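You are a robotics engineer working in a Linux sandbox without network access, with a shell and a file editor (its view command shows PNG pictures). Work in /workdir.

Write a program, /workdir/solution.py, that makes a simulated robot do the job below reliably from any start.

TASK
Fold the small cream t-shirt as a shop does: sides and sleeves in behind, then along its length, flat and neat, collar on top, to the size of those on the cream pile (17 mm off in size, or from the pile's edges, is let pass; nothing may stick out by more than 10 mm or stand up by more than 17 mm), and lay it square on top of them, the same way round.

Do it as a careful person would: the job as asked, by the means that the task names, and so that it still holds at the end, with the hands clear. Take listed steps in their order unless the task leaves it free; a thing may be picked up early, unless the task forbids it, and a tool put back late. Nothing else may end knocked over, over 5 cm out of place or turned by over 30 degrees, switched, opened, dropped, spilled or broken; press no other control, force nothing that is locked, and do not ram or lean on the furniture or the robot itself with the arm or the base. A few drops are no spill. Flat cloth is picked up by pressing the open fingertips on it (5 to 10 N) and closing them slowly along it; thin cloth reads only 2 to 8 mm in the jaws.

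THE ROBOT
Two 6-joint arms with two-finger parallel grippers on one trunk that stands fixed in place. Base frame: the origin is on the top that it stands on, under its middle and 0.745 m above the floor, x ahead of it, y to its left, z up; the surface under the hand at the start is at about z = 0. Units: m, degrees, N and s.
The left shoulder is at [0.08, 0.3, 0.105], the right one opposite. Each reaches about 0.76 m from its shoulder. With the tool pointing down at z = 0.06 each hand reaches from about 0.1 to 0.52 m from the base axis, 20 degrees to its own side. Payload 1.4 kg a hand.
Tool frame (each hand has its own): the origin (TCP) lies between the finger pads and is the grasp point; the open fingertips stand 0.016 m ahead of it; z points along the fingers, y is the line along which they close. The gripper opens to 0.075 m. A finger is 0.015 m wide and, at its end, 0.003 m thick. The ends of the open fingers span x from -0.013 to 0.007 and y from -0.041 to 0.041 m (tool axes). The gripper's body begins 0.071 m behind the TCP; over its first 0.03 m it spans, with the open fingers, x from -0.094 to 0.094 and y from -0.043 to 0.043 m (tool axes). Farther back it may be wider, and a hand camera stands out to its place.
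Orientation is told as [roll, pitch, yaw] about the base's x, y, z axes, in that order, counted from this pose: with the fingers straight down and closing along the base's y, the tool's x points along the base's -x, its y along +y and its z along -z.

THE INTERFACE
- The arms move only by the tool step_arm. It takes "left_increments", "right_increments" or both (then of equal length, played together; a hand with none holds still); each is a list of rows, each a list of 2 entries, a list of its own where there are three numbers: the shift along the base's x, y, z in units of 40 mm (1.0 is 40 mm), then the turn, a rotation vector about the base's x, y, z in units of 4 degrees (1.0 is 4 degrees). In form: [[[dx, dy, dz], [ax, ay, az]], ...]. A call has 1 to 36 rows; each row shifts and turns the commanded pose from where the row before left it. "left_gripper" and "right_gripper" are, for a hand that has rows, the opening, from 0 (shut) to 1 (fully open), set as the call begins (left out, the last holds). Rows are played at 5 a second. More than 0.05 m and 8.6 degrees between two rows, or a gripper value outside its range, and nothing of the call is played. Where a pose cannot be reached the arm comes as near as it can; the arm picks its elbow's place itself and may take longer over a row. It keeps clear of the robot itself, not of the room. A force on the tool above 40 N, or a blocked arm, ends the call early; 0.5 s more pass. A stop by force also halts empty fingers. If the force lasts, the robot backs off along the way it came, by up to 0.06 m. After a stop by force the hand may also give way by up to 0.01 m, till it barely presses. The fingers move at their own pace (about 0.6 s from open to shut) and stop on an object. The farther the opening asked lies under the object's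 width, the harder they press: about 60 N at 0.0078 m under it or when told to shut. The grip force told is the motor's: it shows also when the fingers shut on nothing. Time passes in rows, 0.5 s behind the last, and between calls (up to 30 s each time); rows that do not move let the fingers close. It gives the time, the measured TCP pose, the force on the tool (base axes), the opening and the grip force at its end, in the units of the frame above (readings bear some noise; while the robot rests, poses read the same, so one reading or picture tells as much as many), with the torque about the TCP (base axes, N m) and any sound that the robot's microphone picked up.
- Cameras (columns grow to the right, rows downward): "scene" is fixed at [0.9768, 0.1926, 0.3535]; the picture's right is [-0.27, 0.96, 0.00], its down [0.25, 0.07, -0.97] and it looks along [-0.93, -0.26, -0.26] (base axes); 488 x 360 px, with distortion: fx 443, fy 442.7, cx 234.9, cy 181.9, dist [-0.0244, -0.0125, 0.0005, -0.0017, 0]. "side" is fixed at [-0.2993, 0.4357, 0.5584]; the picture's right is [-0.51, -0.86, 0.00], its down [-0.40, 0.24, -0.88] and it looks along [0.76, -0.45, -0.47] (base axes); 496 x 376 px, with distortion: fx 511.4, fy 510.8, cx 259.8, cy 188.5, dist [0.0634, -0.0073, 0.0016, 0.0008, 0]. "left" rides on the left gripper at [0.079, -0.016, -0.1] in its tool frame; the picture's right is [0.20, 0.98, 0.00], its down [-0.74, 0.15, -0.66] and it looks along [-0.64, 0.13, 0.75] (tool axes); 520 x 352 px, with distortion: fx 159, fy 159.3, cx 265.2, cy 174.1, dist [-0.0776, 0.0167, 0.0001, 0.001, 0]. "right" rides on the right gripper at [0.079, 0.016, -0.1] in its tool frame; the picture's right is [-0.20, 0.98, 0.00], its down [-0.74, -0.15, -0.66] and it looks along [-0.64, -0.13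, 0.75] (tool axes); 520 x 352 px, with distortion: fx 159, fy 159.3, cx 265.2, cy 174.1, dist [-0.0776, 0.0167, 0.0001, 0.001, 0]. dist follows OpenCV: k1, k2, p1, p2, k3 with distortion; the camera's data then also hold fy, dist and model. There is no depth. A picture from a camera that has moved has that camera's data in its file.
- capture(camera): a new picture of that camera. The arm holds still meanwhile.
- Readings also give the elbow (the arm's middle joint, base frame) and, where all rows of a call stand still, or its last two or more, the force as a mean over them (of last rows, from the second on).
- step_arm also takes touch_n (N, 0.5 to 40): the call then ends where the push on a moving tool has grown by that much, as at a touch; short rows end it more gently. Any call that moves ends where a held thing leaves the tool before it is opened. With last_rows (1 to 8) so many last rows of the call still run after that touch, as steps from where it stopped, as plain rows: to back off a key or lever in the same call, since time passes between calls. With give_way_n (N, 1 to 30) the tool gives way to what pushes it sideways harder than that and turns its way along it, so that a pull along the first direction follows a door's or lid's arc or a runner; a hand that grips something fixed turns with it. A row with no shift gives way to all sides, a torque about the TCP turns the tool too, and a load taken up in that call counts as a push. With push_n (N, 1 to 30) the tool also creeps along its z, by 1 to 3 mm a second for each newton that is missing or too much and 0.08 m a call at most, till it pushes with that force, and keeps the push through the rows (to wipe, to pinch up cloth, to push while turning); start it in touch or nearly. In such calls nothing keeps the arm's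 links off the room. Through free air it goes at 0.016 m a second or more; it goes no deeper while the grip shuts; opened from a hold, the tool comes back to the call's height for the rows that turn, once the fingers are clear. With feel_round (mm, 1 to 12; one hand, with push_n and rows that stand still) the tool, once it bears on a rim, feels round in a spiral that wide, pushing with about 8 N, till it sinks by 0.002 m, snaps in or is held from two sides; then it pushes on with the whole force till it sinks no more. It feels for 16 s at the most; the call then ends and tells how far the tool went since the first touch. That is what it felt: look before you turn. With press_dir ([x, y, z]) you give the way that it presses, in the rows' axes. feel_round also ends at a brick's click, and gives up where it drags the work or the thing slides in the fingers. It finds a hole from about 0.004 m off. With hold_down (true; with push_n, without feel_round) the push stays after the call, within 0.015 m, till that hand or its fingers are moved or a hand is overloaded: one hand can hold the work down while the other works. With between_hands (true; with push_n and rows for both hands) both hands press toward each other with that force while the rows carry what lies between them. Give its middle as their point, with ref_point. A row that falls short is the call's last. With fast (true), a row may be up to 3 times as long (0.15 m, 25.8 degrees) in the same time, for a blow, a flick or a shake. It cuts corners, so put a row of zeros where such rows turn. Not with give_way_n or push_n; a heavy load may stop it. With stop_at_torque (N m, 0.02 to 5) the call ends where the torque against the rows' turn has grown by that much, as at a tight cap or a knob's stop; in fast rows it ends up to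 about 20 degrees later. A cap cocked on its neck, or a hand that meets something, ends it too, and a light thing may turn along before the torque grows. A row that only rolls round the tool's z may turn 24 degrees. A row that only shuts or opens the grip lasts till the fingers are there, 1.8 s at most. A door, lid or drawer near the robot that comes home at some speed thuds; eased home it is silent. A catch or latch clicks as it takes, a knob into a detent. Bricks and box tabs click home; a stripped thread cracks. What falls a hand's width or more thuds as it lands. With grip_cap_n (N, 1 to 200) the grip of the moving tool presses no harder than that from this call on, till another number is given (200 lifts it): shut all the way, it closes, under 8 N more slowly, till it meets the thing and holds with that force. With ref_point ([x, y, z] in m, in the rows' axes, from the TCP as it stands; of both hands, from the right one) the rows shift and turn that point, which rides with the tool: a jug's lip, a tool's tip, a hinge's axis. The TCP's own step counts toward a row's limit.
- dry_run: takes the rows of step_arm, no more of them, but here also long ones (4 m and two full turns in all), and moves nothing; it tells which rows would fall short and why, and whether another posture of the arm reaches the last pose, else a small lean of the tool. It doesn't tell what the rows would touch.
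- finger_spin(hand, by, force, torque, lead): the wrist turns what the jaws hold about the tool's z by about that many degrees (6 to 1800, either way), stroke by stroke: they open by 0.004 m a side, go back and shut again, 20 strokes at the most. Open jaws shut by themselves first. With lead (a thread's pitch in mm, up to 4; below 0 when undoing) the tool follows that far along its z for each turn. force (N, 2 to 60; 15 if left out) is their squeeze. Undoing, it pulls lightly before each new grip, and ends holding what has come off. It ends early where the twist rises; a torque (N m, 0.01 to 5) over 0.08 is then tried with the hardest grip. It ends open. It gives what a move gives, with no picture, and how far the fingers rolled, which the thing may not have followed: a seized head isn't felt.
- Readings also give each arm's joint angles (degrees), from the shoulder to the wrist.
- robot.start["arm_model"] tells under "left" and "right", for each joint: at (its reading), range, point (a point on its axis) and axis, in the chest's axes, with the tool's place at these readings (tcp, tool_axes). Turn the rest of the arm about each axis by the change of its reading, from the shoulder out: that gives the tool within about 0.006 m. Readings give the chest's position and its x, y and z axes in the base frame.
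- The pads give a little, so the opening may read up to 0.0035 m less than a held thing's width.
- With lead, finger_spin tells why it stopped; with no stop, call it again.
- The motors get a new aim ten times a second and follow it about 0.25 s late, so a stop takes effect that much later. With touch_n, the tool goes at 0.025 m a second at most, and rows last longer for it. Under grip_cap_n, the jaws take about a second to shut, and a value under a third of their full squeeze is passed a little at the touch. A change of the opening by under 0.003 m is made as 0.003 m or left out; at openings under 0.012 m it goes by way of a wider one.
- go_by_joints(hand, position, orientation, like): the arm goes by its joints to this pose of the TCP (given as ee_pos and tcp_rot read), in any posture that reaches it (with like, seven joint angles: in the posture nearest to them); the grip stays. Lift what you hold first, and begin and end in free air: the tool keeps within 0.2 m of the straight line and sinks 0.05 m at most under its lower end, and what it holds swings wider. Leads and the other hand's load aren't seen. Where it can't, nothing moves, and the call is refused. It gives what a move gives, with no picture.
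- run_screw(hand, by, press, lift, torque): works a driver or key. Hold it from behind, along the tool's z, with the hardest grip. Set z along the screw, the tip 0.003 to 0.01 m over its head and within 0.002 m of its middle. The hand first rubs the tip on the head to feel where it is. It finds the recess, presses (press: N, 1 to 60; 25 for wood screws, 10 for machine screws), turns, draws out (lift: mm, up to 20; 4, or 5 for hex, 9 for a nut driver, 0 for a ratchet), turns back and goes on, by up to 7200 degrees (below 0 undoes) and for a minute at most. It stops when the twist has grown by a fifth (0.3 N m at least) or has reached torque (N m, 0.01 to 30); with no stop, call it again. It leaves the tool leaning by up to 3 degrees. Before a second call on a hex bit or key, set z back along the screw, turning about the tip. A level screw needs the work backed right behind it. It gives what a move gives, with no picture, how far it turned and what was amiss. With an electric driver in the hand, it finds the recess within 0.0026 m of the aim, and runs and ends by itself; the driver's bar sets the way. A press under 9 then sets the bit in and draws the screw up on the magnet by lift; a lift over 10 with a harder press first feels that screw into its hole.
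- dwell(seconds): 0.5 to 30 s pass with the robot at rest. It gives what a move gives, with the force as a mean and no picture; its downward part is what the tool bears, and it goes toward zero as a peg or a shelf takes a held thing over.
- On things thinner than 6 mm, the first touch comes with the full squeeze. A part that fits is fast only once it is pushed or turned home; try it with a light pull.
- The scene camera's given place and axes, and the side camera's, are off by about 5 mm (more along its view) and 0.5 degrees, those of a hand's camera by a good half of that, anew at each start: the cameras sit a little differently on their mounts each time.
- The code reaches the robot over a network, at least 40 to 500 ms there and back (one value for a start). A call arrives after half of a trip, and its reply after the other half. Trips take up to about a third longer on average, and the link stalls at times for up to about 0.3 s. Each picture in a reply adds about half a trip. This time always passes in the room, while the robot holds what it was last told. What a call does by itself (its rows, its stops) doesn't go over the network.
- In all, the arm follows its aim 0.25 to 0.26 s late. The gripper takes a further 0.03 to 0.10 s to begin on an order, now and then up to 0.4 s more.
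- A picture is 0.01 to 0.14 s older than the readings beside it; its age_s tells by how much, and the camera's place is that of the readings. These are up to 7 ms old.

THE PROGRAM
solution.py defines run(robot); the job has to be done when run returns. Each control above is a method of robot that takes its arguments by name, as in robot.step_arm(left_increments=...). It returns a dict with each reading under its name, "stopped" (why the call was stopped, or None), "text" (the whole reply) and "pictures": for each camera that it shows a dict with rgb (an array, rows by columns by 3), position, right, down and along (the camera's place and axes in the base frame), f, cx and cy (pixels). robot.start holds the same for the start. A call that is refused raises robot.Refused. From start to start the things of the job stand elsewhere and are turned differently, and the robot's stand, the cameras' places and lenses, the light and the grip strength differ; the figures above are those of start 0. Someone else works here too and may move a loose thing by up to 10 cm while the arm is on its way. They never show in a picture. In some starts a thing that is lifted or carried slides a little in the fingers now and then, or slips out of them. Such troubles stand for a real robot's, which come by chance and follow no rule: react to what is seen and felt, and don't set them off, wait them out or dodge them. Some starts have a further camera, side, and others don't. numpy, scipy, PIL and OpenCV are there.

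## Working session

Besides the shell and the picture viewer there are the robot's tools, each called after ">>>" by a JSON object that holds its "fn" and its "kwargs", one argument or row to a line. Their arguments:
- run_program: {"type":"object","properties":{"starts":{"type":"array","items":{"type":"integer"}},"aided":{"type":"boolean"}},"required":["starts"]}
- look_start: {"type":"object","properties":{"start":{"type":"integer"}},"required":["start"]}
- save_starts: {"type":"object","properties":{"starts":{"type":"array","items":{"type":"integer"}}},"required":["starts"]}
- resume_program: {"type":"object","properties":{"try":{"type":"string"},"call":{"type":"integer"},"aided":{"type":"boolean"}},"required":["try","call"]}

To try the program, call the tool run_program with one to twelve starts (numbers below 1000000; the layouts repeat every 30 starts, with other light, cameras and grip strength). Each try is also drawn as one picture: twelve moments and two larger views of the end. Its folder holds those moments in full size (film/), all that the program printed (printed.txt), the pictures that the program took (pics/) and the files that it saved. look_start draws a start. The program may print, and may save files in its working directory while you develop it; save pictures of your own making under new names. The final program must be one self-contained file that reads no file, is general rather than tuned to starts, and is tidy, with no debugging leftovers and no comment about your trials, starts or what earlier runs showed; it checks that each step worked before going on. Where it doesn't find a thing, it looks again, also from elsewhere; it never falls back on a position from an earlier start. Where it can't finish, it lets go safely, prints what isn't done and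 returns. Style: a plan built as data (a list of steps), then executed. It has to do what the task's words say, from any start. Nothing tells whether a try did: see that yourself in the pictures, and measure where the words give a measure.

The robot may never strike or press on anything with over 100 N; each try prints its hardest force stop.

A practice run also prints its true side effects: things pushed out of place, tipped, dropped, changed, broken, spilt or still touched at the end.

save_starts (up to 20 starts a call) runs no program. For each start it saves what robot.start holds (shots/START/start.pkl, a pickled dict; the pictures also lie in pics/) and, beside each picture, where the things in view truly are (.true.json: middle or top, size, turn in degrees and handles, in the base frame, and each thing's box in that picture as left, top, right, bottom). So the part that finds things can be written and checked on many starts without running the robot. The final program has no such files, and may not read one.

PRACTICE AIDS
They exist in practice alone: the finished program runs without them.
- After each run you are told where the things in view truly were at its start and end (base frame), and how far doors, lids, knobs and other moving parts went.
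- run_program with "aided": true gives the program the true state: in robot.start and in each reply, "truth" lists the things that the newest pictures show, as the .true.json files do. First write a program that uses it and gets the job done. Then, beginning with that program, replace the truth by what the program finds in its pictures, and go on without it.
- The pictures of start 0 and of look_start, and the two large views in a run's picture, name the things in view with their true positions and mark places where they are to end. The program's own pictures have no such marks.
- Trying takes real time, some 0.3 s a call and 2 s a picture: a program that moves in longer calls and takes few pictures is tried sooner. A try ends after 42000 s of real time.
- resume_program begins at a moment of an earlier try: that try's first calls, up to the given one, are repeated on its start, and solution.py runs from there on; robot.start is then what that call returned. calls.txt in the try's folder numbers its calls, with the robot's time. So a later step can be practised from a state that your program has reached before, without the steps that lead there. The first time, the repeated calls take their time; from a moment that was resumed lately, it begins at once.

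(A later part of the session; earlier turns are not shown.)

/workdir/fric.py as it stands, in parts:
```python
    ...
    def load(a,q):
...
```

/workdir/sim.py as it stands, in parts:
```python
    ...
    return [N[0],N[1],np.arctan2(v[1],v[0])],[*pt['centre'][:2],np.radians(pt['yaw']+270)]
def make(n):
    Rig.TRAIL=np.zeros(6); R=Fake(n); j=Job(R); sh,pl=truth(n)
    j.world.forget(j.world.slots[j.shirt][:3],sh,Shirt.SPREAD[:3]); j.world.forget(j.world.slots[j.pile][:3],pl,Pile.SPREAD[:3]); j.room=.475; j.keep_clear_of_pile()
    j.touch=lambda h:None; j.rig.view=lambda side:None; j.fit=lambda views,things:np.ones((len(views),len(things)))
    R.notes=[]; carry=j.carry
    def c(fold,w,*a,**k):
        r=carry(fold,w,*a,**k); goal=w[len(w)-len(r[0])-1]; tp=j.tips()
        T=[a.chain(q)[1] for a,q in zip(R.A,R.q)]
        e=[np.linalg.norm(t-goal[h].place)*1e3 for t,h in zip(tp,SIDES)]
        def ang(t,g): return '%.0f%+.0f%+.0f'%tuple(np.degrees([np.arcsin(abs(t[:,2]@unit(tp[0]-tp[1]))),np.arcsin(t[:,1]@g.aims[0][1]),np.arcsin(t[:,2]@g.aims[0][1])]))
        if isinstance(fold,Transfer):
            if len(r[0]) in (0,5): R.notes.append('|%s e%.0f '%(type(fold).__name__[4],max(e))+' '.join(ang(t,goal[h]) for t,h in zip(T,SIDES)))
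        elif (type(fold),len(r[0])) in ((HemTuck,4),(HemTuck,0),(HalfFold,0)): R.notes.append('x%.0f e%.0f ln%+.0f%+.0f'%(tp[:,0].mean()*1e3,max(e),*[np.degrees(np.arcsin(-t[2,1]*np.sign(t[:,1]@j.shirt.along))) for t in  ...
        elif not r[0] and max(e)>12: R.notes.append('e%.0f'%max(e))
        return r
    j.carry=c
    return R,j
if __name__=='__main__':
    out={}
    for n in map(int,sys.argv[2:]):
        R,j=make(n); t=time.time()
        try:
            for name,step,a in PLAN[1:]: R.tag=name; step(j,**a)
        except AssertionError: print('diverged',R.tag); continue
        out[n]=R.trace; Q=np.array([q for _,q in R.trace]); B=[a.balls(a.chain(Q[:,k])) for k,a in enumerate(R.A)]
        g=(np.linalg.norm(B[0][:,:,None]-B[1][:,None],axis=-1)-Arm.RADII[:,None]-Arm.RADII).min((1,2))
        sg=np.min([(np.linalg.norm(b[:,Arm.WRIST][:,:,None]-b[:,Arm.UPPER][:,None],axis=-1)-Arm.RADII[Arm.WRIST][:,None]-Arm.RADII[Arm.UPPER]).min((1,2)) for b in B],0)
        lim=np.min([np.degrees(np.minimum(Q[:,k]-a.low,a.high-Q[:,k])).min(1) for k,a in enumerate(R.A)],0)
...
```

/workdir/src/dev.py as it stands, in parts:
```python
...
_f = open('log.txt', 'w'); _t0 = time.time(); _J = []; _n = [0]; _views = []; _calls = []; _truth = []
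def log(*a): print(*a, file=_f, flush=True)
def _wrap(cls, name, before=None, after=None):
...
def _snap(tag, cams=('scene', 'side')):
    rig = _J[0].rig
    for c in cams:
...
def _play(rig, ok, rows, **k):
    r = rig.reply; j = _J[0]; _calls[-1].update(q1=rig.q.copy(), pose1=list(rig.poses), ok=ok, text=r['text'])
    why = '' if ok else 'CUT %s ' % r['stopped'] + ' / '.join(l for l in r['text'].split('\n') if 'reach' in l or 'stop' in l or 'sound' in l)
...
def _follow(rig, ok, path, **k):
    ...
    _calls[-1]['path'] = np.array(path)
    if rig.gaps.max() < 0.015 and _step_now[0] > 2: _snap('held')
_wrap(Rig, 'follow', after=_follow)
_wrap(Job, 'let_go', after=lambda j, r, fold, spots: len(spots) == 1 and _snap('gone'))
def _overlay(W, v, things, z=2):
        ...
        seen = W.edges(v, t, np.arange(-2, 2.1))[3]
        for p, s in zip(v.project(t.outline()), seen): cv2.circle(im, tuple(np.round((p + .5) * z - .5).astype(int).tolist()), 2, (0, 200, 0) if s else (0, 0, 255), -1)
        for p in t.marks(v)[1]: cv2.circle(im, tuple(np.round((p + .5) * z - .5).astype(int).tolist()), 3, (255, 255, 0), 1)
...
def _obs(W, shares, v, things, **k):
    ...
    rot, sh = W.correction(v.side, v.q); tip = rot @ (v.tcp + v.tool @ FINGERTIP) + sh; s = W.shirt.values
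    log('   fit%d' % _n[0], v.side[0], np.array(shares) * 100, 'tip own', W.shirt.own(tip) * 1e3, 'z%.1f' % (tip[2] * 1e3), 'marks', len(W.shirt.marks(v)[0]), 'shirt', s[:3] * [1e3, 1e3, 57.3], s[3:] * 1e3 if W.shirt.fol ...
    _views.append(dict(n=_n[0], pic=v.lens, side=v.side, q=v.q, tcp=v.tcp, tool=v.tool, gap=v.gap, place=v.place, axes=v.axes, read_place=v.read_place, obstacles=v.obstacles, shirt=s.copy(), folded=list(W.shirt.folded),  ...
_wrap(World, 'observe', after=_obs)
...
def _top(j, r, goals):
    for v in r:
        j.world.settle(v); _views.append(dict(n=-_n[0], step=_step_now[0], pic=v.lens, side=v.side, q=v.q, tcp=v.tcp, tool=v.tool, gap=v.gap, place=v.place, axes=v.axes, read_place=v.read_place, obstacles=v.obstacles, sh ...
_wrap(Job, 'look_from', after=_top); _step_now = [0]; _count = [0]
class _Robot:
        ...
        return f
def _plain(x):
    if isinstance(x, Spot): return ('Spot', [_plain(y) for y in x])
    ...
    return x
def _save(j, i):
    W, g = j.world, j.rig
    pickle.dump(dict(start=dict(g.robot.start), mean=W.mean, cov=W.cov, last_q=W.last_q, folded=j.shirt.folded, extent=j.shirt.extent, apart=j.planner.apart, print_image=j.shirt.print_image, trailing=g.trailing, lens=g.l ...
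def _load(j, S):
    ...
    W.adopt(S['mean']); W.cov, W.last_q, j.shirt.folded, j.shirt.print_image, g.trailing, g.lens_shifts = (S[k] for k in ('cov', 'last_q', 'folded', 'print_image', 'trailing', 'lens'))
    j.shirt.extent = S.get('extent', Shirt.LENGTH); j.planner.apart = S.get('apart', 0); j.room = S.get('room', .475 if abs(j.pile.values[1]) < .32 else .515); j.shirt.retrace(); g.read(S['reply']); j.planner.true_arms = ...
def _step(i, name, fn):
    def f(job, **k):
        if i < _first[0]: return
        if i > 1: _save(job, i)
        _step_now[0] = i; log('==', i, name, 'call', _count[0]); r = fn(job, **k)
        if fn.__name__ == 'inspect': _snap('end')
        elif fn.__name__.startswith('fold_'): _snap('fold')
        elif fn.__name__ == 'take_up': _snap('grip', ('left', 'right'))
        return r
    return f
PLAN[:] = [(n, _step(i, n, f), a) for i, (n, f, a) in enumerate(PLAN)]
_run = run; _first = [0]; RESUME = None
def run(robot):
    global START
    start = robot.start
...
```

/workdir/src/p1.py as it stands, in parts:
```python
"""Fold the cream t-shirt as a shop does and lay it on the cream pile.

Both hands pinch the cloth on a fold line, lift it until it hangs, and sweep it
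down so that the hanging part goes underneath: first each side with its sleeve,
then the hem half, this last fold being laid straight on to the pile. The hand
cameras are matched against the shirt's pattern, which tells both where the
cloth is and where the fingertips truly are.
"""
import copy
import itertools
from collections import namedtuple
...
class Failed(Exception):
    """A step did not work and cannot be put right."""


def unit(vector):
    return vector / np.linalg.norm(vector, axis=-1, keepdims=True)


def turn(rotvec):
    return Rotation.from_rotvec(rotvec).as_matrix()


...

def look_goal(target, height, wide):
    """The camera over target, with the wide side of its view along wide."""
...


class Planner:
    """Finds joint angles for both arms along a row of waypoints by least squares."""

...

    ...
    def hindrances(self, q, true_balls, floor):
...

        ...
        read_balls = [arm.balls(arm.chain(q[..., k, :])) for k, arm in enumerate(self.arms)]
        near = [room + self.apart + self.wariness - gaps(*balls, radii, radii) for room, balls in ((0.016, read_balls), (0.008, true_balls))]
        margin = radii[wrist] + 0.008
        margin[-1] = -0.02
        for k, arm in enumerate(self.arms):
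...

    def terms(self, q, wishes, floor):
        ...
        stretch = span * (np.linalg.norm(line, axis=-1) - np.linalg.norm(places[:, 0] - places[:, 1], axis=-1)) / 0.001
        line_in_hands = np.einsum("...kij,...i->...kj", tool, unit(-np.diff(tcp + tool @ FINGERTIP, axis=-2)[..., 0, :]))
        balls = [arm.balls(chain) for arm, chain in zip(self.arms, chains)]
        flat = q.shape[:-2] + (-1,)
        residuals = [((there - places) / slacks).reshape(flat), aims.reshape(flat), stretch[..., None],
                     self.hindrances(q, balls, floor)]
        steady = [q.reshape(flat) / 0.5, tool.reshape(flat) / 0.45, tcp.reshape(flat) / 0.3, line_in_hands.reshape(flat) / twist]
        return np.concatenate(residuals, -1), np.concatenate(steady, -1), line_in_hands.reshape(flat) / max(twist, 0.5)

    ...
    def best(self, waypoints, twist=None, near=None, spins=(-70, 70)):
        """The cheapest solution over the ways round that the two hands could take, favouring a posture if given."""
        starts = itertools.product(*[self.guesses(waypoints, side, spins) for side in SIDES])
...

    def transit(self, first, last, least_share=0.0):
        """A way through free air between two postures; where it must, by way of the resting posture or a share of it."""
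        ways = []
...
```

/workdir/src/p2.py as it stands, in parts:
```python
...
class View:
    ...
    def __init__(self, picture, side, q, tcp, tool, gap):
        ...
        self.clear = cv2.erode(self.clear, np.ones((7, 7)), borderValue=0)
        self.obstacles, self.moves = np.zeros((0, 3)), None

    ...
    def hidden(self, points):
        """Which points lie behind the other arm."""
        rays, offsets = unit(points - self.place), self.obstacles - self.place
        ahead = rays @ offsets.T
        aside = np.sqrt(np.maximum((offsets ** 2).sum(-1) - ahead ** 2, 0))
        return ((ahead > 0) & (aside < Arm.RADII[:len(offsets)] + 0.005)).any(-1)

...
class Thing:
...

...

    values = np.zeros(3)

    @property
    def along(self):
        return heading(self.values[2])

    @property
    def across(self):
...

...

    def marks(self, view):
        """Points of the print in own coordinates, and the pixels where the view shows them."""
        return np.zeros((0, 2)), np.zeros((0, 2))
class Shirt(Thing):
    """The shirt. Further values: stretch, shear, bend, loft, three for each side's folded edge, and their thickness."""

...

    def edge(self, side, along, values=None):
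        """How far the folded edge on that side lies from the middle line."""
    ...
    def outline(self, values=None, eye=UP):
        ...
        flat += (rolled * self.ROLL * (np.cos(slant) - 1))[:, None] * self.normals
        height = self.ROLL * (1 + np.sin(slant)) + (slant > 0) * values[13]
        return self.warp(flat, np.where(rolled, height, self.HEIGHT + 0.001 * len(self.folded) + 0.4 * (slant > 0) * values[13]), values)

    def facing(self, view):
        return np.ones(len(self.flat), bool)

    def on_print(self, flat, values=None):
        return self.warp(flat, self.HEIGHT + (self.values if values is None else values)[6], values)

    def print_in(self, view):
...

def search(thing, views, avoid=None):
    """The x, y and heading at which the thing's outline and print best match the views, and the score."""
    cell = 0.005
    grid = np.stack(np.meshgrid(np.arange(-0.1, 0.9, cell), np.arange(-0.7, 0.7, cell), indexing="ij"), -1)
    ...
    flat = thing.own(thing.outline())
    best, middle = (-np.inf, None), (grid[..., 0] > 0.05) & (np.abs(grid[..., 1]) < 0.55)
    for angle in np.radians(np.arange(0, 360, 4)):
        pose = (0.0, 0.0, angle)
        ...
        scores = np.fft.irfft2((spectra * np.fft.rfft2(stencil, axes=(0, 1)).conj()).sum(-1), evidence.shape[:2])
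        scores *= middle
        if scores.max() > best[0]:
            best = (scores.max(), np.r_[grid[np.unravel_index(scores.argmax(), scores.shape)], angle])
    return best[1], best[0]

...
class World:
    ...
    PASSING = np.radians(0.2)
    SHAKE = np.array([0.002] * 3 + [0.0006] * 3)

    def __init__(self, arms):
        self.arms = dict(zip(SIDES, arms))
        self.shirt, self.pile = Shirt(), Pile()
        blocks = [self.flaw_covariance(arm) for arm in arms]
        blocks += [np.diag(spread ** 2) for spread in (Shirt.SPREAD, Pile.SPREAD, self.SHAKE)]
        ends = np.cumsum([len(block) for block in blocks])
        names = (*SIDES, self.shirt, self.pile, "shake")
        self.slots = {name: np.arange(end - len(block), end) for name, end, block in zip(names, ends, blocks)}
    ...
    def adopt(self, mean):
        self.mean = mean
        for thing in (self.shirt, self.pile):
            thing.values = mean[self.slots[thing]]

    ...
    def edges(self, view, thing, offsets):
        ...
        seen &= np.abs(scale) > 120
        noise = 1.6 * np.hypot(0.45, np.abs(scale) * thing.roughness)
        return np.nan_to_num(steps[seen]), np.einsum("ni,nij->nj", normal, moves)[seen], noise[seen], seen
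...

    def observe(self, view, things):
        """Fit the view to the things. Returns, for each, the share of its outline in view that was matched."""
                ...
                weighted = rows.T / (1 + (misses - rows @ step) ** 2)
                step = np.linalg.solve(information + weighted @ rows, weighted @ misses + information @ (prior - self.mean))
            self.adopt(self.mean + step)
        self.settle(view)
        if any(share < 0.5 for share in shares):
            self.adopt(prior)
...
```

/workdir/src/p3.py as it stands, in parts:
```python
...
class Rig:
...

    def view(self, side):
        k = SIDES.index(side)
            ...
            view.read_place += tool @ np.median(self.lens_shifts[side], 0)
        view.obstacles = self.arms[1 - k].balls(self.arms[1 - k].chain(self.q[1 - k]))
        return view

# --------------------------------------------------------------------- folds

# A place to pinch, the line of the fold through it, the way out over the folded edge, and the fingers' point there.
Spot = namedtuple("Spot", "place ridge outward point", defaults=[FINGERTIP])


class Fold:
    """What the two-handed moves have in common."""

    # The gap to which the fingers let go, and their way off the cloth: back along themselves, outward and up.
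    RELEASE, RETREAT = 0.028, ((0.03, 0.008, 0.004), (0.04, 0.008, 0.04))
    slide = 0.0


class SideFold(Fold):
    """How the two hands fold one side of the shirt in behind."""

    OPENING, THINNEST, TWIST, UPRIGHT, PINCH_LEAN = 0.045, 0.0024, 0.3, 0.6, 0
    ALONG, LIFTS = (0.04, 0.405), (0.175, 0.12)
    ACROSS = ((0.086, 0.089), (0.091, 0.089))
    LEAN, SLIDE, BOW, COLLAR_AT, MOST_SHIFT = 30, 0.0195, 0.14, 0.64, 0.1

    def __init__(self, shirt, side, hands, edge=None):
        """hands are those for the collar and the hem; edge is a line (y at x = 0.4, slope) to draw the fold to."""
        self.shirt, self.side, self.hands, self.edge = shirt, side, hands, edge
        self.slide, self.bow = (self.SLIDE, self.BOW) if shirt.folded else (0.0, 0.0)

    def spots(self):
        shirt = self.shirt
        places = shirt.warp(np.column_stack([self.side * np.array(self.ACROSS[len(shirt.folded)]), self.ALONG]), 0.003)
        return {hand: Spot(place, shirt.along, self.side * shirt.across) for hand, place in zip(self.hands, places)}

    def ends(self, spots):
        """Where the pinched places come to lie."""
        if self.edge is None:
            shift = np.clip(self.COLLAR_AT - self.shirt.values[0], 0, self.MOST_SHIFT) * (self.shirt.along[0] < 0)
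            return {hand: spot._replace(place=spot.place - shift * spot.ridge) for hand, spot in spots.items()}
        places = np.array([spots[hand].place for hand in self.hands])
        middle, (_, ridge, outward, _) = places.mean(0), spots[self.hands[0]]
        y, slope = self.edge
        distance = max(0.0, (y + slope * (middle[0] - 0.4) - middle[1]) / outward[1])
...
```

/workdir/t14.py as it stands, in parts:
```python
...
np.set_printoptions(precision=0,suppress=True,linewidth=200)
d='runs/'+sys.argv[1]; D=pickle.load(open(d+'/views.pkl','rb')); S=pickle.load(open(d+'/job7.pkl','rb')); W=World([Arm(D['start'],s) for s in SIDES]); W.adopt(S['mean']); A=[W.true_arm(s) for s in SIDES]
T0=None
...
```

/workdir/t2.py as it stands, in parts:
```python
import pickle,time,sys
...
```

```bash
cd /workdir && export OMP_NUM_THREADS=1 OPENBLAS_NUM_THREADS=1; cat > t18.py <<'E'
# friction model: regress the joint miss on trailing changes and reach
import pickle,sys,glob,numpy as np
exec(''.join(open('/workdir/src/%s.py'%n).read() for n in ('p1','p2','p3')),globals())
np.set_printoptions(precision=2,suppress=True,linewidth=200)
R=[]
for d in sys.argv[1:]:
    D=pickle.load(open(d+'/views.pkl','rb')); A=[Arm(D['start'],s) for s in SIDES]; C=D['calls']
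    for i,c in enumerate(C[:-1]):
        if 'path' not in c or not c['ok'] or i<2 or not C[i-1]['ok']: continue
        after=any('push_n' in x['k'] for x in C[i-2:i]) or 'push_n' in C[i-3]['k'] and 'path' not in C[i-1]
        for k,a in enumerate(A):
            def lever(q):
                t,_,p,ax=a.chain(q); r=lambda x,j:np.cross(x-p[j],-UP)@ax[j]
                return np.array([abs(r(t,1)+r(p[3],1)+r(p[2],1))/3]*2+[abs(r(t,2)+r(p[3],2))/2,abs(r(t,3)),abs(r(t,4)),0])
            R.append((d,k,after,np.degrees(c['q1'][k]-c['path'][-1][k]),c['trail'][k],C[i+1]['trail'][k],lever(c['q0'][k]),lever(c['q1'][k])))
af=np.array([r[2] for r in R]); M,T0,T1,L0,L1=(np.array([r[i] for r in R]) for i in range(3,8))
for j in range(6):
    X=np.column_stack([-(T1-T0)[:,j],-(T1*L1-T0*L0)[:,j],(L1-L0)[:,j]]); m=~af
    c=np.linalg.lstsq(X[m],M[m,j],rcond=None)[0]; e=M[:,j]-X@c
    per=[np.linalg.lstsq(X[mm][:,:1],e[mm],rcond=None)[0][0] for d in sys.argv[1:] for k in (0,1) for mm in [m&np.array([r[0]==d and r[1]==k for r in R])]]
    print(j,'coef',c,'lever',np.percentile(L1[:,j],[5,50,95]),'rms %.2f -> %.2f'%(M[m,j].std(),e[m].std()),'after push mean %.2f sd %.2f'%(e[af].mean(),e[af].std()),'per-arm sd %.2f'%np.std(per))
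E
timeout 550 python t18.py runs/026_* runs/025_*
```

```text
0 coef [ 0.1  -0.34 -0.01] lever [0.1  0.29 0.42] rms 0.34 -> 0.34 after push mean 0.15 sd 0.37 per-arm sd 0.06
1 coef [ 0.   -0.08 -1.42] lever [0.1  0.29 0.42] rms 0.85 -> 0.84 after push mean 0.14 sd 0.72 per-arm sd 0.14
2 coef [ 0.34 -0.83  5.48] lever [0.23 0.26 0.31] rms 1.23 -> 1.23 after push mean 0.58 sd 1.22 per-arm sd 0.23
3 coef [0.34 0.84 3.71] lever [0.01 0.04 0.13] rms 1.08 -> 1.05 after push mean 0.41 sd 1.06 per-arm sd 0.20
4 coef [ 0.02 -1.3   1.24] lever [0.   0.04 0.1 ] rms 0.57 -> 0.57 after push mean 0.30 sd 0.93 per-arm sd 0.10
5 coef [0.05 0.   0.  ] lever [0. 0. 0.] rms 0.47 -> 0.47 after push mean -0.06 sd 0.56 per-arm sd 0.08
```

```bash
cd /workdir && export OMP_NUM_THREADS=1 OPENBLAS_NUM_THREADS=1; cat > t19.py <<'E'
import pickle,sys,glob,numpy as np
exec(''.join(open('/workdir/src/%s.py'%n).read() for n in ('p1','p2','p3')),globals())
np.set_printoptions(precision=2,suppress=True,linewidth=200)
R=[]
for d in sys.argv[1:]:
    D=pickle.load(open(d+'/views.pkl','rb')); A=[Arm(D['start'],s) for s in SIDES]; C=D['calls']
    for k,(a,s) in enumerate(zip(A,SIDES)):
        hist=[np.zeros(6)]*2; run=0; prevf=None
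        for i,c in enumerate(C[:-1]):
            if 'path' not in c or not c['ok']:
                if 'push_n' in c['k'] or not c['ok']: run=0
                continue
            miss=np.degrees(c['q1'][k]-c['path'][-1][k]); P=np.vstack([c['q0'][k],c['path'][:,k]]); dq=np.degrees(np.diff(P,axis=0))
            lastrun=np.zeros(6)
            for j in range(6):
                for x in dq[::-1,j]:
                    if x*dq[-1,j]<0: break
                    lastrun[j]+=x
            rows=np.array(c['rows'][s]); n=(np.abs(rows).sum((1,2))>1e-9).sum(); f=np.array([np.sign(lastrun),np.tanh(lastrun/3),np.tanh(lastrun/n/3)])
            if run>=2: R.append((miss,hist[-1],hist[-2],*(f-prevf)))
            hist.append(miss); run+=1; prevf=f
R=np.array(R); print(len(R))
for j in range(6):
    y=R[:,0,j]; o=[]
    for cols in ([1],[1,2],[1,2,3,4,5]):
        X=R[:,cols,j]; c=np.linalg.lstsq(X,y,rcond=None)[0]; o+=[c,'%.2f'%(y-X@c).std()]
    print(j,'%.2f med %.2f'%(y.std(),np.median(np.abs(y))),*o)
E
timeout 550 python t19.py runs/026_* runs/025_*
```

```text
824
0 0.25 med 0.11 [-0.09] 0.25 [-0.1  -0.03] 0.25 [-0.08 -0.03  0.01 -0.11  0.14] 0.25
1 0.75 med 0.37 [-0.12] 0.75 [-0.11  0.03] 0.74 [-0.03  0.03 -0.09 -0.26  0.29] 0.69
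2 1.19 med 0.38 [-0.05] 1.19 [-0.05 -0.01] 1.19 [-0.04 -0.01 -0.08  0.2  -0.02] 1.18
3 1.06 med 0.38 [0.17] 1.05 [ 0.19 -0.09] 1.04 [ 0.16 -0.02  0.23 -0.35 -0.23] 1.01
4 0.48 med 0.23 [-0.04] 0.48 [-0.04  0.09] 0.48 [ 0.03  0.09 -0.04  0.1  -0.61] 0.42
5 0.39 med 0.23 [-0.18] 0.38 [-0.19 -0.1 ] 0.37 [-0.12 -0.08  0.02  0.11 -0.36] 0.33
```

```bash
cd /workdir && export OMP_NUM_THREADS=1 OPENBLAS_NUM_THREADS=1; cat > t15.py <<'E'
# Transfer: direction of the tool's x (yaw, pitch) and the lean, in the frame of the line between the hands: at closing, lifted, laid
import pickle,sys,numpy as np
exec(''.join(open('/workdir/src/%s.py'%n).read() for n in ('p1','p2')),globals())
for d in sys.argv[1:]:
    D=pickle.load(open(d+'/views.pkl','rb')); S=pickle.load(open(d+'/job7.pkl','rb')); W=World([Arm(D['start'],s) for s in SIDES]); W.mean[:96]=S['mean'][:96]; A=[W.true_arm(s) for s in SIDES]
    C=D['calls']; i=max(k for k,c in enumerate(C) if c['k'].get('opening')==0.0); j=min(k for k,c in enumerate(C) if k>i and c['k'].get('opening'))
    def fr(q):
        ch=[a.chain(x) for a,x in zip(A,q)]; tp=np.array([c[0]+c[1]@FINGERTIP for c in ch]); y=unit(tp[0]-tp[1]); x=unit(np.cross(y,UP)); F=np.array([x,y,np.cross(x,y)])
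        return 's%3.0f '%(np.linalg.norm(tp[0]-tp[1])*1e3)+' '.join('%+3.0f%+3.0f%+3.0f'%tuple(np.degrees([np.arcsin(-T[1,0]),np.arcsin(-T[2,0]),np.arctan2(-T[1,2],-T[2,2])])) for T in [F@c[1] for c in ch])
    print(d[5:].replace('_start','s').ljust(8),fr(C[i]['q1']),'|',fr(C[i+2]['q1']),'|',fr(C[j]['q0']))
E
python t15.py runs/029_* runs/03[0-2]_*
```

```text
029s37   s142  -3 -1+68 +10 -3-64 | s138  +4 -1+48  +5 -1-55 | s134  +7 +0+22  +7 +0-54
030s50   s115  +3 +1+68  -0 +6-63 | s111  +4 -0+67  -3 +3-64 | s109  +8 +9+68  +4 +6-57
031s37   s139  -4 -1+68  +6 -1-64 | s134  +5 -1+46  +5 -0-58 | s131  +6 +6+21  +6 +6-55
032s132  s120  -2 -0+67  -5 +4-64 | s120  +5 +0+60  -7 +5-62 | s113  -0 +6+60  -0 +6 -8
```

```bash
cd /workdir && export OMP_NUM_THREADS=1 OPENBLAS_NUM_THREADS=1; cat > t20.py <<'E'
import pickle,glob,numpy as np,collections,re
seen={}; stops=collections.Counter()
for d in sorted(glob.glob('runs/*/views.pkl')):
    try: D=pickle.load(open(d,'rb'))
    except Exception: continue
    s=d.split('start')[1].split('/')[0]; T0=D['start'].get('truth') if 'start' in D else None
    for c in D.get('calls',[]):
        if not c.get('ok',True): stops[re.sub(r'[-0-9.]+','#',' / '.join(l for l in c['text'].split('\n') if 'reach' in l or 'stop' in l))[:110]]+=1
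    if not T0: continue
    for n,tag,t in D.get('truth',[]):
        for x in t:
            if 'neck' in x: continue
            o=[y for y in T0 if y['name']==x['name']]
            if o:
                m=min(np.linalg.norm(np.array(y['centre'])-x['centre']) for y in o)
                if m>.008: seen.setdefault((s,x['name']),(d[5:8],n,round(m,3)))
    seen.setdefault(s,0)
print([k for k in seen if isinstance(k,str)]); print({k:v for k,v in seen.items() if v}); print(stops)
E
timeout 550 python t20.py
```

```text
['1', '20', '9', '12', '18', '6', '102', '31', '39', '42', '61', '69', '72', '91', '99', '11', '17', '7', '132', '30', '36', '37', '49', '50', '58', '78']
{('69', 'folded cream t-shirt'): ('013', 59, np.float64(0.021)), ('6', 'folded cream t-shirt'): ('015', 17, np.float64(0.016)), ('18', 'folded cream t-shirt'): ('025', 85, np.float64(0.01))}
Counter({'left hand out of reach, approached as far as the arm can: row # (row #: the arm would meet the other arm; shor': 13, 'stops so far: # / stopped in row # (left hand): the arm was blocked (forearm on the other arm); the commanded ': 6, 'right hand out of reach, approached as far as the arm can: row # (row #: the arm would meet the other arm; sho': 6, 'stops so far: # / stopped in row # (left hand): the arm was blocked; the commanded pose is now the measured on': 3, 'stops so far: # / stopped in row # (left hand): the arm was blocked (forearm on something outside); the comman': 3, 'stops so far: #, the hardest at # N / stopped in row # (left hand): the force on the tool passed its limit at ': 2, 'left hand out of reach, approached as far as the arm can: row # (row #: joint # at its end (# is at the should': 2, 'stops so far: #, the hardest at # N / stopped in row # (left hand): the arm was blocked (hand on the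 other arm': 1, 'stops so far: # / stopped in row # (right hand): the arm was blocked (forearm on the other arm); the commanded': 1, 'stops so far: # / stopped in row # (left hand): the arm was blocked (arm near the other arm); the commanded po': 1, 'stopped in row # (right hand): the held thing left the tool; the commanded pose is now the measured one': 1, 'stops so far: # / stopped in row # (left hand): the arm was blocked (hand on the other arm); the commanded pos': 1, 'right hand out of reach, approached as far as the arm can: row # (row #: joint # at its end (# is at the shoul': 1, "left hand out of reach, approached as far as the arm can: row # (row #: the arm would meet the robot's body; s": 1, 'left hand out of reach, approached as far as the arm can: row # (row #: the arm is stretched; short by # m and': 1, "left hand out of reach, approached as far as the arm can: row # (row #: the arm can't take that pose from this": 1})
```

```bash
cd /workdir && cp -r src src_032 && python - <<'E'
p='src/p1.py'; s=open(p).read()
s='''"""Fold the cream t-shirt as a shop does and lay it on the cream pile.

Both hands pinch the cloth on a fold line, lift it until it hangs, and sweep it
down so that the hanging part goes underneath: first each side with its sleeve,
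then the hem. The middle is then drawn on over the hem, which rolls the fold up
to half the length. Last, a finger slides under each side of the folded shirt to
carry it to the pile. The hand cameras are matched against the outlines of shirt
and pile, which tells both where these are and where the fingertips truly are.
"""
'''+s[s.index('import copy'):]
s=s.replace('''    """A step did not work and cannot be put right."""
''','''    """A step did not work and cannot be put right."""


class Setback(Failed):
    """A step did not work, but may after a new look round, from so many steps back."""

    def __init__(self, reason, steps_back=0):
        super().__init__(reason)
        self.steps_back = steps_back
''')
old=s[s.index('def look_goal'):s.index('class Planner')]
s=s.replace(old,'''def look_goal(target, height, wide, aside=0.0):
    """The camera looking at target from that height and that shift aside, the wide side of its view along wide."""
    clear_view, sight = unit(np.array([-0.24, 0.0, 1.0])), -unit(height * UP + aside)
    return Goal(LENS, target + height * UP + aside, 0.03,
                [(clear_view, np.cross(wide, sight), 0.0, 0.06), (clear_view, wide, 0.0, 0.35),
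                 (TOOL_X, wide, 0.0, 0.3), (TOOL_Z, sight, 1.0, 0.5)])


''')
s=s.replace('''        near = [room + self.apart + self.wariness - gaps(*balls, radii, radii) for room, balls in ((0.016, read_balls), (0.008, true_balls))]
''','''        near = [room + self.apart + self.wariness - gaps(*balls, radii, radii)
                for room, balls in ((0.016, read_balls), (0.008, true_balls))]
''')
s=s.replace('''        line_in_hands = np.einsum("...kij,...i->...kj", tool, unit(-np.diff(tcp + tool @ FINGERTIP, axis=-2)[..., 0, :]))
        balls = [arm.balls(chain) for arm, chain in zip(self.arms, chains)]
        flat = q.shape[:-2] + (-1,)
''','''        flat = q.shape[:-2] + (-1,)
        between_tips = unit(np.diff(tcp + tool @ FINGERTIP, axis=-2)[..., 0, :])
        line_in_hands = np.einsum("...kij,...i->...kj", tool, between_tips).reshape(flat)
        balls = [arm.balls(chain) for arm, chain in zip(self.arms, chains)]
''')
s=s.replace('''tcp.reshape(flat) / 0.3, line_in_hands.reshape(flat) / twist]
        return np.concatenate(residuals, -1), np.concatenate(steady, -1), line_in_hands.reshape(flat) / max(twist, 0.5)''','''tcp.reshape(flat) / 0.3, line_in_hands / twist]
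        return np.concatenate(residuals, -1), np.concatenate(steady, -1), line_in_hands / max(twist, 0.5)''')
s=s.replace('''        """A way through free air between two postures; where it must, by way of the resting posture or a share of it."""''','''        """A way through free air between two postures; where it must, by a detour toward the resting posture."""''')
s=s.replace('''        """The cheapest solution over the ways round that the two hands could take, favouring a posture if given."""''','''        """The cheapest solution over the ways round that the hands could take, favouring a posture if given."""''')
open(p,'w').write(s)

p='src/p2.py'; s=open(p).read()
s=s.replace("self.obstacles, self.moves = np.zeros((0, 3)), None","self.obstacles, self.moves = np.zeros((0, 4)), None")
s=s.replace('''        """Which points lie behind the other arm."""
        rays, offsets = unit(points - self.place), self.obstacles - self.place''','''        """Which points lie behind the obstacles, each a ball's middle and radius."""
        rays, offsets = unit(points - self.place), self.obstacles[:, :3] - self.place''')
s=s.replace("(aside < Arm.RADII[:len(offsets)] + 0.005)","(aside < self.obstacles[:, 3] + 0.005)")
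s=s.replace('''    values = np.zeros(3)

    @property''','''    RELIEF = 0.0
    values, found = np.zeros(3), False

    @property''')
s=s.replace('''    def marks(self, view):
        """Points of the print in own''','''    def facing(self, view):
        """The outline points that can be matched from the view's place."""
        return True

    def marks(self, view):
        """Points of the print in own''')
s=s.replace('''    def facing(self, view):
        return np.ones(len(self.flat), bool)

''','')
s=s.replace('''    """The shirt. Further values: stretch, shear, bend, loft, three for each side's folded edge, and their thickness."""''','''    """The shirt. Further values: stretch, shear, bend, loft, three for each folded edge, and their thickness."""''')
s=s.replace('''        height = self.ROLL * (1 + np.sin(slant)) + (slant > 0) * values[13]
        return self.warp(flat, np.where(rolled, height, self.HEIGHT + 0.001 * len(self.folded) + 0.4 * (slant > 0) * values[13]), values)''','''        loft = (slant > 0) * values[13]
        rolled_height = self.ROLL * (1 + np.sin(slant)) + loft
        plain_height = self.HEIGHT + 0.001 * len(self.folded) + 0.4 * loft
        return self.warp(flat, np.where(rolled, rolled_height, plain_height), values)''')
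s=s.replace('''    def edge(self, side, along, values=None):''','''    @property
    def middle(self):
        return self.lay([0, self.extent / 2], 0.0)

    def edge(self, side, along, values=None):''')
old=s[s.index('def search(thing'):s.index('    cell = 0.005')]
s=s.replace(old,'''class Packet(Thing):
    """The shirt once it is folded. Further values: the height that it lies at, its thickness, and six of shape."""

    PATTERN = np.array([(0, -0.102), (0.03, -0.104), (0.054, -0.113), (0.066, -0.103), (0.091, -0.094), (0.086, 0.1),
                        (0.074, 0.113), (0, 0.113)])
    PRINT = Pile.PRINT
    HEIGHT, RELIEF = 0.018, 1.0
    SPREAD = np.array([0.015, 0.015, 0.05, 0.0003, 0.15, 0.005, 0.005, 0.008, 0.003, 0.004, 0.007])

    def __init__(self):
        self.values = np.zeros(len(self.SPREAD))
        self.flat, self.normals = both_halves(*trace(self.PATTERN))
        self.roughness = np.full(len(self.flat), 0.0035)
        across, along = np.clip(self.flat / [0.08, 0.1], -1, 1).T
        side, none = np.sign(across) * (np.abs(across) > 0.85), 0 * along
        # Width at the shoulders and at the fold, length, shear, one side longer, and the collar off the middle.
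        self.shapes = np.array([(side * (1 - along) / 2, none), (side * (1 + along) / 2, none), (none, along / 2),
                                (along, across), (none, along * across), ((side == 0) & (along < 0), none)]).T
        self.thickness = np.interp(along, [-1.0, -0.5, 1.0], [0.012, 0.028, 0.034])

    @property
    def middle(self):
        return self.lay([0, 0], self.values[3] + self.HEIGHT)

    def shape(self, values=None):
        return self.flat + self.shapes @ (self.values if values is None else values)[5:]

    def half_width(self, along):
        return np.interp(along, [-0.1, 0.1], self.PATTERN[4:6, 0] + self.values[5:7])

    def outline(self, values=None, eye=UP):
        """Points of the outline: high up on the edges that the eye looks over, low down on those that it faces."""
        values = self.values if values is None else values
        slant = np.arctan2(((self.flat - self.own(eye)) * self.normals).sum(-1), eye[2])
        height = (1 + values[4]) * self.thickness * (0.5 + 0.35 * np.tanh(3 * slant))
        return self.lay(self.shape(values), values[3] + height, values)


def search(thing, views, avoid=None):
    """The x, y and heading at which the thing's outline and print best match the views.

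    A thing that has been found before is sought only round about where it was. avoid is another thing's print.
    """
''')
s=s.replace('''    best, middle = (-np.inf, None), (grid[..., 0] > 0.05) & (np.abs(grid[..., 1]) < 0.55)
''','''    best, allowed = (-np.inf, None), (grid[..., 0] > 0.05) & (np.abs(grid[..., 1]) < 0.55)
    if thing.found:
        allowed &= np.linalg.norm(grid - thing.values[:2], axis=-1) < 0.14
''')
s=s.replace("scores *= middle","scores *= allowed").replace("    return best[1], best[0]","    return best[1]")
s=s.replace('''        self.shirt, self.pile = Shirt(), Pile()
''','''        self.things = self.shirt, self.packet, self.pile = Shirt(), Packet(), Pile()
''')
s=s.replace("for spread in (Shirt.SPREAD, Pile.SPREAD, self.SHAKE)]","for spread in (Shirt.SPREAD, Packet.SPREAD, Pile.SPREAD, self.SHAKE)]")
s=s.replace('''names = (*SIDES, self.shirt, self.pile, "shake")''','''names = (*SIDES, *self.things, "shake")''')
s=s.replace("        for thing in (self.shirt, self.pile):\n            thing.values","        for thing in self.things:\n            thing.values")
s=s.replace('''        noise = 1.6 * np.hypot(0.45, np.abs(scale) * thing.roughness)''','''        upward = np.einsum("ni,ni->n", normal, slopes[..., 2])
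        noise = 1.6 * np.hypot(0.45, np.hypot(scale, thing.RELIEF * upward) * thing.roughness)''')
s=s.replace('''                step = np.linalg.solve(information + weighted @ rows, weighted @ misses + information @ (prior - self.mean))''','''                pull = weighted @ misses + information @ (prior - self.mean)
                step = np.linalg.solve(information + weighted @ rows, pull)''')
s=s.replace("        if any(share < 0.5 for share in shares):","        if any(share < self.MATCH for share in shares):")
s=s.replace("    SHAKE = np.array([0.002] * 3 + [0.0006] * 3)\n","    SHAKE = np.array([0.002] * 3 + [0.0006] * 3)\n    MATCH = 0.5\n")
open(p,'w').write(s)

p='src/p3.py'; s=open(p).read()
s=s.replace('''        view.obstacles = self.arms[1 - k].balls(self.arms[1 - k].chain(self.q[1 - k]))''','''        other = self.arms[1 - k]
        view.obstacles = np.column_stack([other.balls(other.chain(self.q[1 - k])), Arm.RADII])''')
s=s.replace('''    def view(self, side):''','''    def miss(self, posture):
        """How far the hands are from where that posture would have them."""
        return max(np.linalg.norm(arm.chain(q)[0] - pose[0]) for arm, q, pose in zip(self.arms, posture, self.poses))

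    def view(self, side):''')
s=s[:s.index('# --------------------------------------------------------------------- folds')]+'''# --------------------------------------------------------------------- folds

# A place to hold, the line of the fold through it, the way out over the folded edge, and the fingers' point there.
Spot = namedtuple("Spot", "place ridge outward point", defaults=[FINGERTIP])
# A stretch of a fold's way that is gone in one call: so many waypoints, how fast, and how nearly it must end.
Leg = namedtuple("Leg", "count speed tolerance", defaults=[np.inf])


class Fold:
    """What the two-handed moves have in common."""

    # The fingers' gap before they take hold, the least gap with all layers in it, and the gap to which they let go.
    OPENING, THINNEST, RELEASE = 0.045, 0.0015, 0.028
    # The fingers' way off the cloth: back along themselves, outward and up.
    RETREAT = ((0.03, 0.008, 0.004), (0.04, 0.008, 0.04))
    # How far the pressing fingers slide inward before they close.
    slide = 0.0


class Pinch(Fold):
    """A fold that begins by pinching the cloth up from above."""

    TWIST, UPRIGHT = 0.3, 0.6

    def whole_way(self, height=0.0):
        """The waypoints, from the open fingers at that height over the spots."""
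        spots = self.spots()
        down = {side: grip_goal(spot.place + height * UP, *spot[1:], slack=0.0007, level=0.015, square=0.12,
                                upright=self.UPRIGHT) for side, spot in spots.items()}
        return [down] + self.waypoints(spots)


class SideFold(Pinch):
    """Folds one side of the shirt in behind, one hand near the collar and one near the hem."""

    ALONG, LIFTS = (0.04, 0.405), (0.175, 0.12)
    # For the first fold and the second. The strip narrows toward the hem, which spreads again as it is turned under.
    ACROSS = ((0.091, 0.08), (0.092, 0.08))
    LEAN, SLIDE, BOW, COLLAR_AT, MOST_SHIFT = 30, 0.0195, 0.14, 0.64, 0.1
    LEGS = (Leg(2, 0.12, 0.02), Leg(1, 0.1), Leg(2, 0.1, 0.007))

    def __init__(self, shirt, side, hands, edge=None):
        """hands are those for the collar and the hem; edge is a line (y at x = 0.4, slope) to draw the fold to."""
        self.shirt, self.side, self.hands, self.edge = shirt, side, hands, edge
        self.slide, self.bow = (self.SLIDE, self.BOW) if shirt.folded else (0.0, 0.0)

    def spots(self):
        shirt = self.shirt
        places = shirt.warp(np.column_stack([self.side * np.array(self.ACROSS[len(shirt.folded)]), self.ALONG]), 0.003)
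        return {hand: Spot(place, shirt.along, self.side * shirt.across) for hand, place in zip(self.hands, places)}

    def ends(self, spots):
        """Where the pinched places come to lie, leaving room for the folds to come."""
        if self.edge is None:
            shift = np.clip(self.COLLAR_AT - self.shirt.values[0], 0, self.MOST_SHIFT) * (self.shirt.along[0] < 0)
            return {hand: spot._replace(place=spot.place - shift * spot.ridge) for hand, spot in spots.items()}
        places = np.array([spots[hand].place for hand in self.hands])
        middle, (_, ridge, outward, _) = places.mean(0), spots[self.hands[0]]
        y, slope = self.edge
        distance = max(0.0, (y + slope * (middle[0] - 0.4) - middle[1]) / outward[1])
        swing = turn(UP * np.clip(np.arctan(slope) - np.arctan(ridge[1] / ridge[0]), -2 * distance, 2 * distance))
        return {hand: Spot(middle + distance * outward + swing @ (place - middle), swing @ ridge, swing @ outward,
                           spots[hand].point)
                for hand, place in zip(self.hands, places)}

    def waypoints(self, spots):
        """Up and inward till the side hangs, then down and outward over it."""
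        def raised(up, inward, **options):
            shifts = [lift * (up * UP - inward * spots[hand].outward) for hand, lift in zip(self.hands, self.LIFTS)]
            return {hand: grip_goal(spots[hand].place + shift, *spots[hand][1:], **options)
                    for hand, shift in zip(self.hands, shifts)}

        ends = self.ends(spots)
        return [raised(0.5, 0.5 - 2 * self.bow, slack=0.006),
                raised(1.0, 1.0 - self.bow / 2, slack=0.004),
                raised(0.55, 0.55 - self.bow / 2, slack=0.004),
                raised(0.12, 0.12, slack=0.003, lean=self.LEAN / 2),
                {hand: grip_goal(spot.place + 0.012 * UP, *spot[1:], self.LEAN) for hand, spot in ends.items()}]


class CrossFold(Pinch):
    """A fold across the strip, the two hands side by side."""

    THINNEST, TWIST, UPRIGHT = 0.0038, 0.05, 0.25
    INSET, STRETCH, APART = 0.027, 0.003, 0.012
    # How far from the neck the hands pinch, and their way: distance toward the hem, height, lean and slack.
    LINE, WAY = 0.0, ()

    def __init__(self, shirt):
        self.shirt = shirt

    def spots(self):
        shirt = self.shirt
        collar, middle, hem = (shirt.midway(along) + 0.008 * UP for along in (0.02, self.LINE, Shirt.LENGTH - 0.02))
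        way = unit(hem - collar)
        half = (shirt.edge(1, self.LINE) + shirt.edge(-1, self.LINE)) / 2 - self.INSET
        ridge = np.cross(UP, way) * np.sign(way[0])
        return {side: Spot(middle + sign * half * ridge, ridge, way) for side, sign in zip(SIDES, (1, -1))}

    def waypoints(self, spots):
        left, right = spots["left"], spots["right"]
        start, half = (left.place + right.place) / 2 * [1, 1, 0], np.linalg.norm(left.place - right.place) / 2
        return [{side: grip_goal(start + way * left.outward + height * UP + sign * (half + self.STRETCH) * left.ridge,
                                 *spots[side][1:], lean, slack) for side, sign in zip(SIDES, (1, -1))}
                for way, height, lean, slack in self.WAY]

    def shift(self, spots):
        """How far the fold draws the collar along."""
        return (self.WAY[-1][0] + 0.015) * spots["left"].outward


class HemTuck(CrossFold):
    """Turns the hem in behind, lifting so little that the collar half stays flat on the table."""

    LINE, OPENING = 0.34, 0.052
    WAY = ((-0.035, 0.05, 10, 0.005), (-0.07, 0.098, 30, 0.003), (-0.057, 0.07, 30, 0.003),
           (-0.022, 0.06, 30, 0.003), (0.015, 0.045, 30, 0.003), (0.044, 0.022, 30, 0.002))
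    LEGS = (Leg(1, 0.08), Leg(1, 0.08), Leg(1, 0.08), Leg(3, 0.08, 0.007))


class HalfFold(CrossFold):
    """Draws the middle of the strip on over the tucked hem, so that the fold rolls up to the fingers."""

    LINE, OPENING = 0.215, 0.047
    WAY = ((0.02, 0.055, 0, 0.005), (0.07, 0.1, 0, 0.004), (0.115, 0.11, 0, 0.004),
           (0.162, 0.1, 0, 0.004), (0.205, 0.06, 10, 0.003), (0.235, 0.02, 25, 0.002))
    LEGS = (Leg(1, 0.08), Leg(3, 0.08), Leg(2, 0.08, 0.007))


class Transfer(Fold):
    """Carries the folded shirt by its sides, a finger slid under each, and lays it on the pile."""

    OPENING, THINNEST, RELEASE, TWIST = 0.06, 0.003, 0.024, 0.5
    RETREAT = ((0.03, 0.014, -0.004), (0.045, 0.024, 0.035))
    # Where the hands hold, from the packet's middle, how deep, and how they lean to get under it and to carry it.
    LINE, BITE, SCOOP_LEAN, CARRY_LEAN = -0.002, 0.022, 64, 42
    LIFT = ((0.055, 0.006), (0.13, 0.01))
    # The way down on to the pile, collar first: distance still to go, height, slack, the collar's tilt up, and lean.
    SWEEP = ((0.055, 0.125, 0.012, 15, 42), (0.055, 0.098, 0.008, 15, 42), (0.035, 0.072, 0.005, 15, 42),
             (0.01, 0.052, 0.003, 15, 42), (-0.004, 0.04, 0.002, 15, 42), (0.0, 0.02, 0.0015, 0, 55))
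    LEGS_THERE = (Leg(2, 0.1), Leg(1, 0.1))
    LEGS_DOWN = (Leg(1, 0.1, 0.008), Leg(2, 0.08), Leg(2, 0.06, 0.004), Leg(1, 0.05))

    def __init__(self, packet, pile):
        self.packet, self.pile = packet, pile

    def spots(self):
        packet = self.packet
        left = packet.across * np.sign(packet.along[0])
        middle, half = packet.lay([0, self.LINE], 0.0), packet.half_width(self.LINE)
        return {side: Spot(middle + sign * half * left, packet.along, sign * left,
                           FINGERTIP + sign * (self.OPENING / 2 + 0.003) * TOOL_Y)
                for side, sign in zip(SIDES, (1, -1))}

    def beside(self, distance, height):
        """The lower fingertips so far outside the edges."""
        return {side: grip_goal(spot.place + distance * spot.outward + height * UP, *spot[1:], self.SCOOP_LEAN,
                                slack=0.001, level=0.03, square=0.07, upright=0.07)
                for side, spot in self.spots().items()}

    def whole_way(self):
        held = {side: Spot(spot.place - self.BITE * spot.outward, *spot[1:3]) for side, spot in self.spots().items()}
        return [self.beside(-self.BITE, 0.0)] + self.waypoints(held)

    def waypoints(self, spots):
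        """Up, over to a place beside the pile from which one hand sees it, and down on to it."""
        def stage(middle, slack, swing, tilt=0, lean=self.CARRY_LEAN):
            flat = turn(swing * UP)
            tilted = flat @ turn(np.radians(tilt) * packet.across)
            return {side: grip_goal(middle + flat @ (place - pivot) * [1, 1, 0], tilted @ ridge, flat @ outward, point,
                                    lean, slack, level=0.35, square=0.1, upright=0.1, up=tilted @ UP)
                    for side, (place, ridge, outward, point) in spots.items()}

        packet, pile = self.packet, self.pile
        pivot = packet.lay([0, 0], 0.0)
        swing = np.arctan2(np.cross(packet.along, pile.along)[2], packet.along @ pile.along)
        lookout = pile.lay([0, 0], pile.top + 0.13) - [0.04, 0.1 * np.sign(pile.values[1]), 0.0]
        return [*(stage(pivot + height * UP, slack, 0.0) for height, slack in self.LIFT),
                stage(lookout, np.array([0.02, 0.02, 0.006]), swing),
                *(stage(pile.lay([0, rest], pile.top + height), slack, swing, tilt, lean)
                  for rest, height, slack, tilt, lean in self.SWEEP)]


# --------------------------------------------------------------------- hands

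class Hands:
    """What the two hands can do: go, look, take hold of the cloth, carry it and let it go."""

    PRESSES, GLIDE, EMPTY = (7.0, 10.0), 3.0, 0.001
    BERTHS = (0.0, 0.01, 0.02)

    def __init__(self, robot):
        self.rig = Rig(robot)
        self.world = World(self.rig.arms)
        self.planner = Planner(self.rig.arms)
        self.way_back = []

    def poses(self):
        """Where the TCPs truly are, and the tools' axes."""
        return [arm.chain(q)[:2] for arm, q in zip(self.planner.true_arms, self.rig.q)]

    def tips(self, points=(FINGERTIP, FINGERTIP)):
        return np.array([tcp + tool @ point for (tcp, tool), point in zip(self.poses(), points)])

    def travel(self, posture, **options):
        """Through free air to a posture, with a wider berth each time that the way is cut short."""
        for berth in self.BERTHS:
            self.planner.wariness = berth + 0.008
            way = self.planner.transit(self.rig.q, posture, berth / self.BERTHS[-1])
            self.planner.wariness = 0.0
            if self.rig.follow(way, speed=0.22, settle=1, **options):
                return
        if self.rig.miss(posture) > 0.03:
            raise Setback("the arms found no free way")

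    def fit(self, views, things):
        """Fit the views to the things. Returns for each thing whether one of the views matched it."""
        shares = np.array([self.world.observe(view, things) for view in views])
        self.planner.true_arms = [self.world.true_arm(side) for side in SIDES]
        return (np.nan_to_num(shares) >= World.MATCH).any(0)

    def look(self, thing):
        return self.fit([self.rig.view(side) for side in SIDES], [thing])[0]

    def look_from(self, goals):
        self.planner.wariness = 0.01
        self.travel(self.planner.best([goals], near=self.rig.q)[0][0], opening=FULL_GAP)
        return [self.rig.view(side) for side in SIDES]

    def press(self, force, shifts, count, **options):
        """Bear down with that force while each hand in shifts slides by its shift, in count rows."""
        rows = {side: [[shift / count * np.ones(3), np.zeros(3)]] * count for side, shift in shifts.items()}
        self.rig.play(rows, push_n=force, press_dir=[0, 0, -1], **options)

    def touch(self, height):
        """Tell the estimate that the lower fingertip of each hand is at that height."""
        for side, q, gap in zip(SIDES, self.rig.q, self.rig.gaps):
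            corners = np.vstack([TIP_CORNERS + sign * (gap / 2 + 0.003) * TOOL_Y for sign in (1, -1)])
            self.world.touch(side, q, corners, height, 0.001)
        self.planner.true_arms = [self.world.true_arm(side) for side in SIDES]

    def hover(self, fold, postures):
        """Bring the open fingers just over the fold's spots, looking on the way down. Returns the postures."""
        def go(*heights):
            for height in heights:
                postures[:] = self.planner.solve(fold.whole_way(height), postures, twist=fold.TWIST)[0]
                yield postures[0].copy()

        self.travel(*go(0.05), opening=fold.OPENING)
        if not self.look(fold.shirt):
            raise Setback("the shirt is not where it was")
        for heights in ((0.025,), (0.008,), (0.025, 0.008), (0.025, 0.008), (0.025, 0.008)):
            self.rig.follow(list(go(*heights)), speed=0.06, settle=1)
            self.look(fold.shirt)
            spots = fold.spots()
            misses = [abs((tip - spots[side].place) @ spots[side].outward) for side, tip in zip(SIDES, self.tips())]
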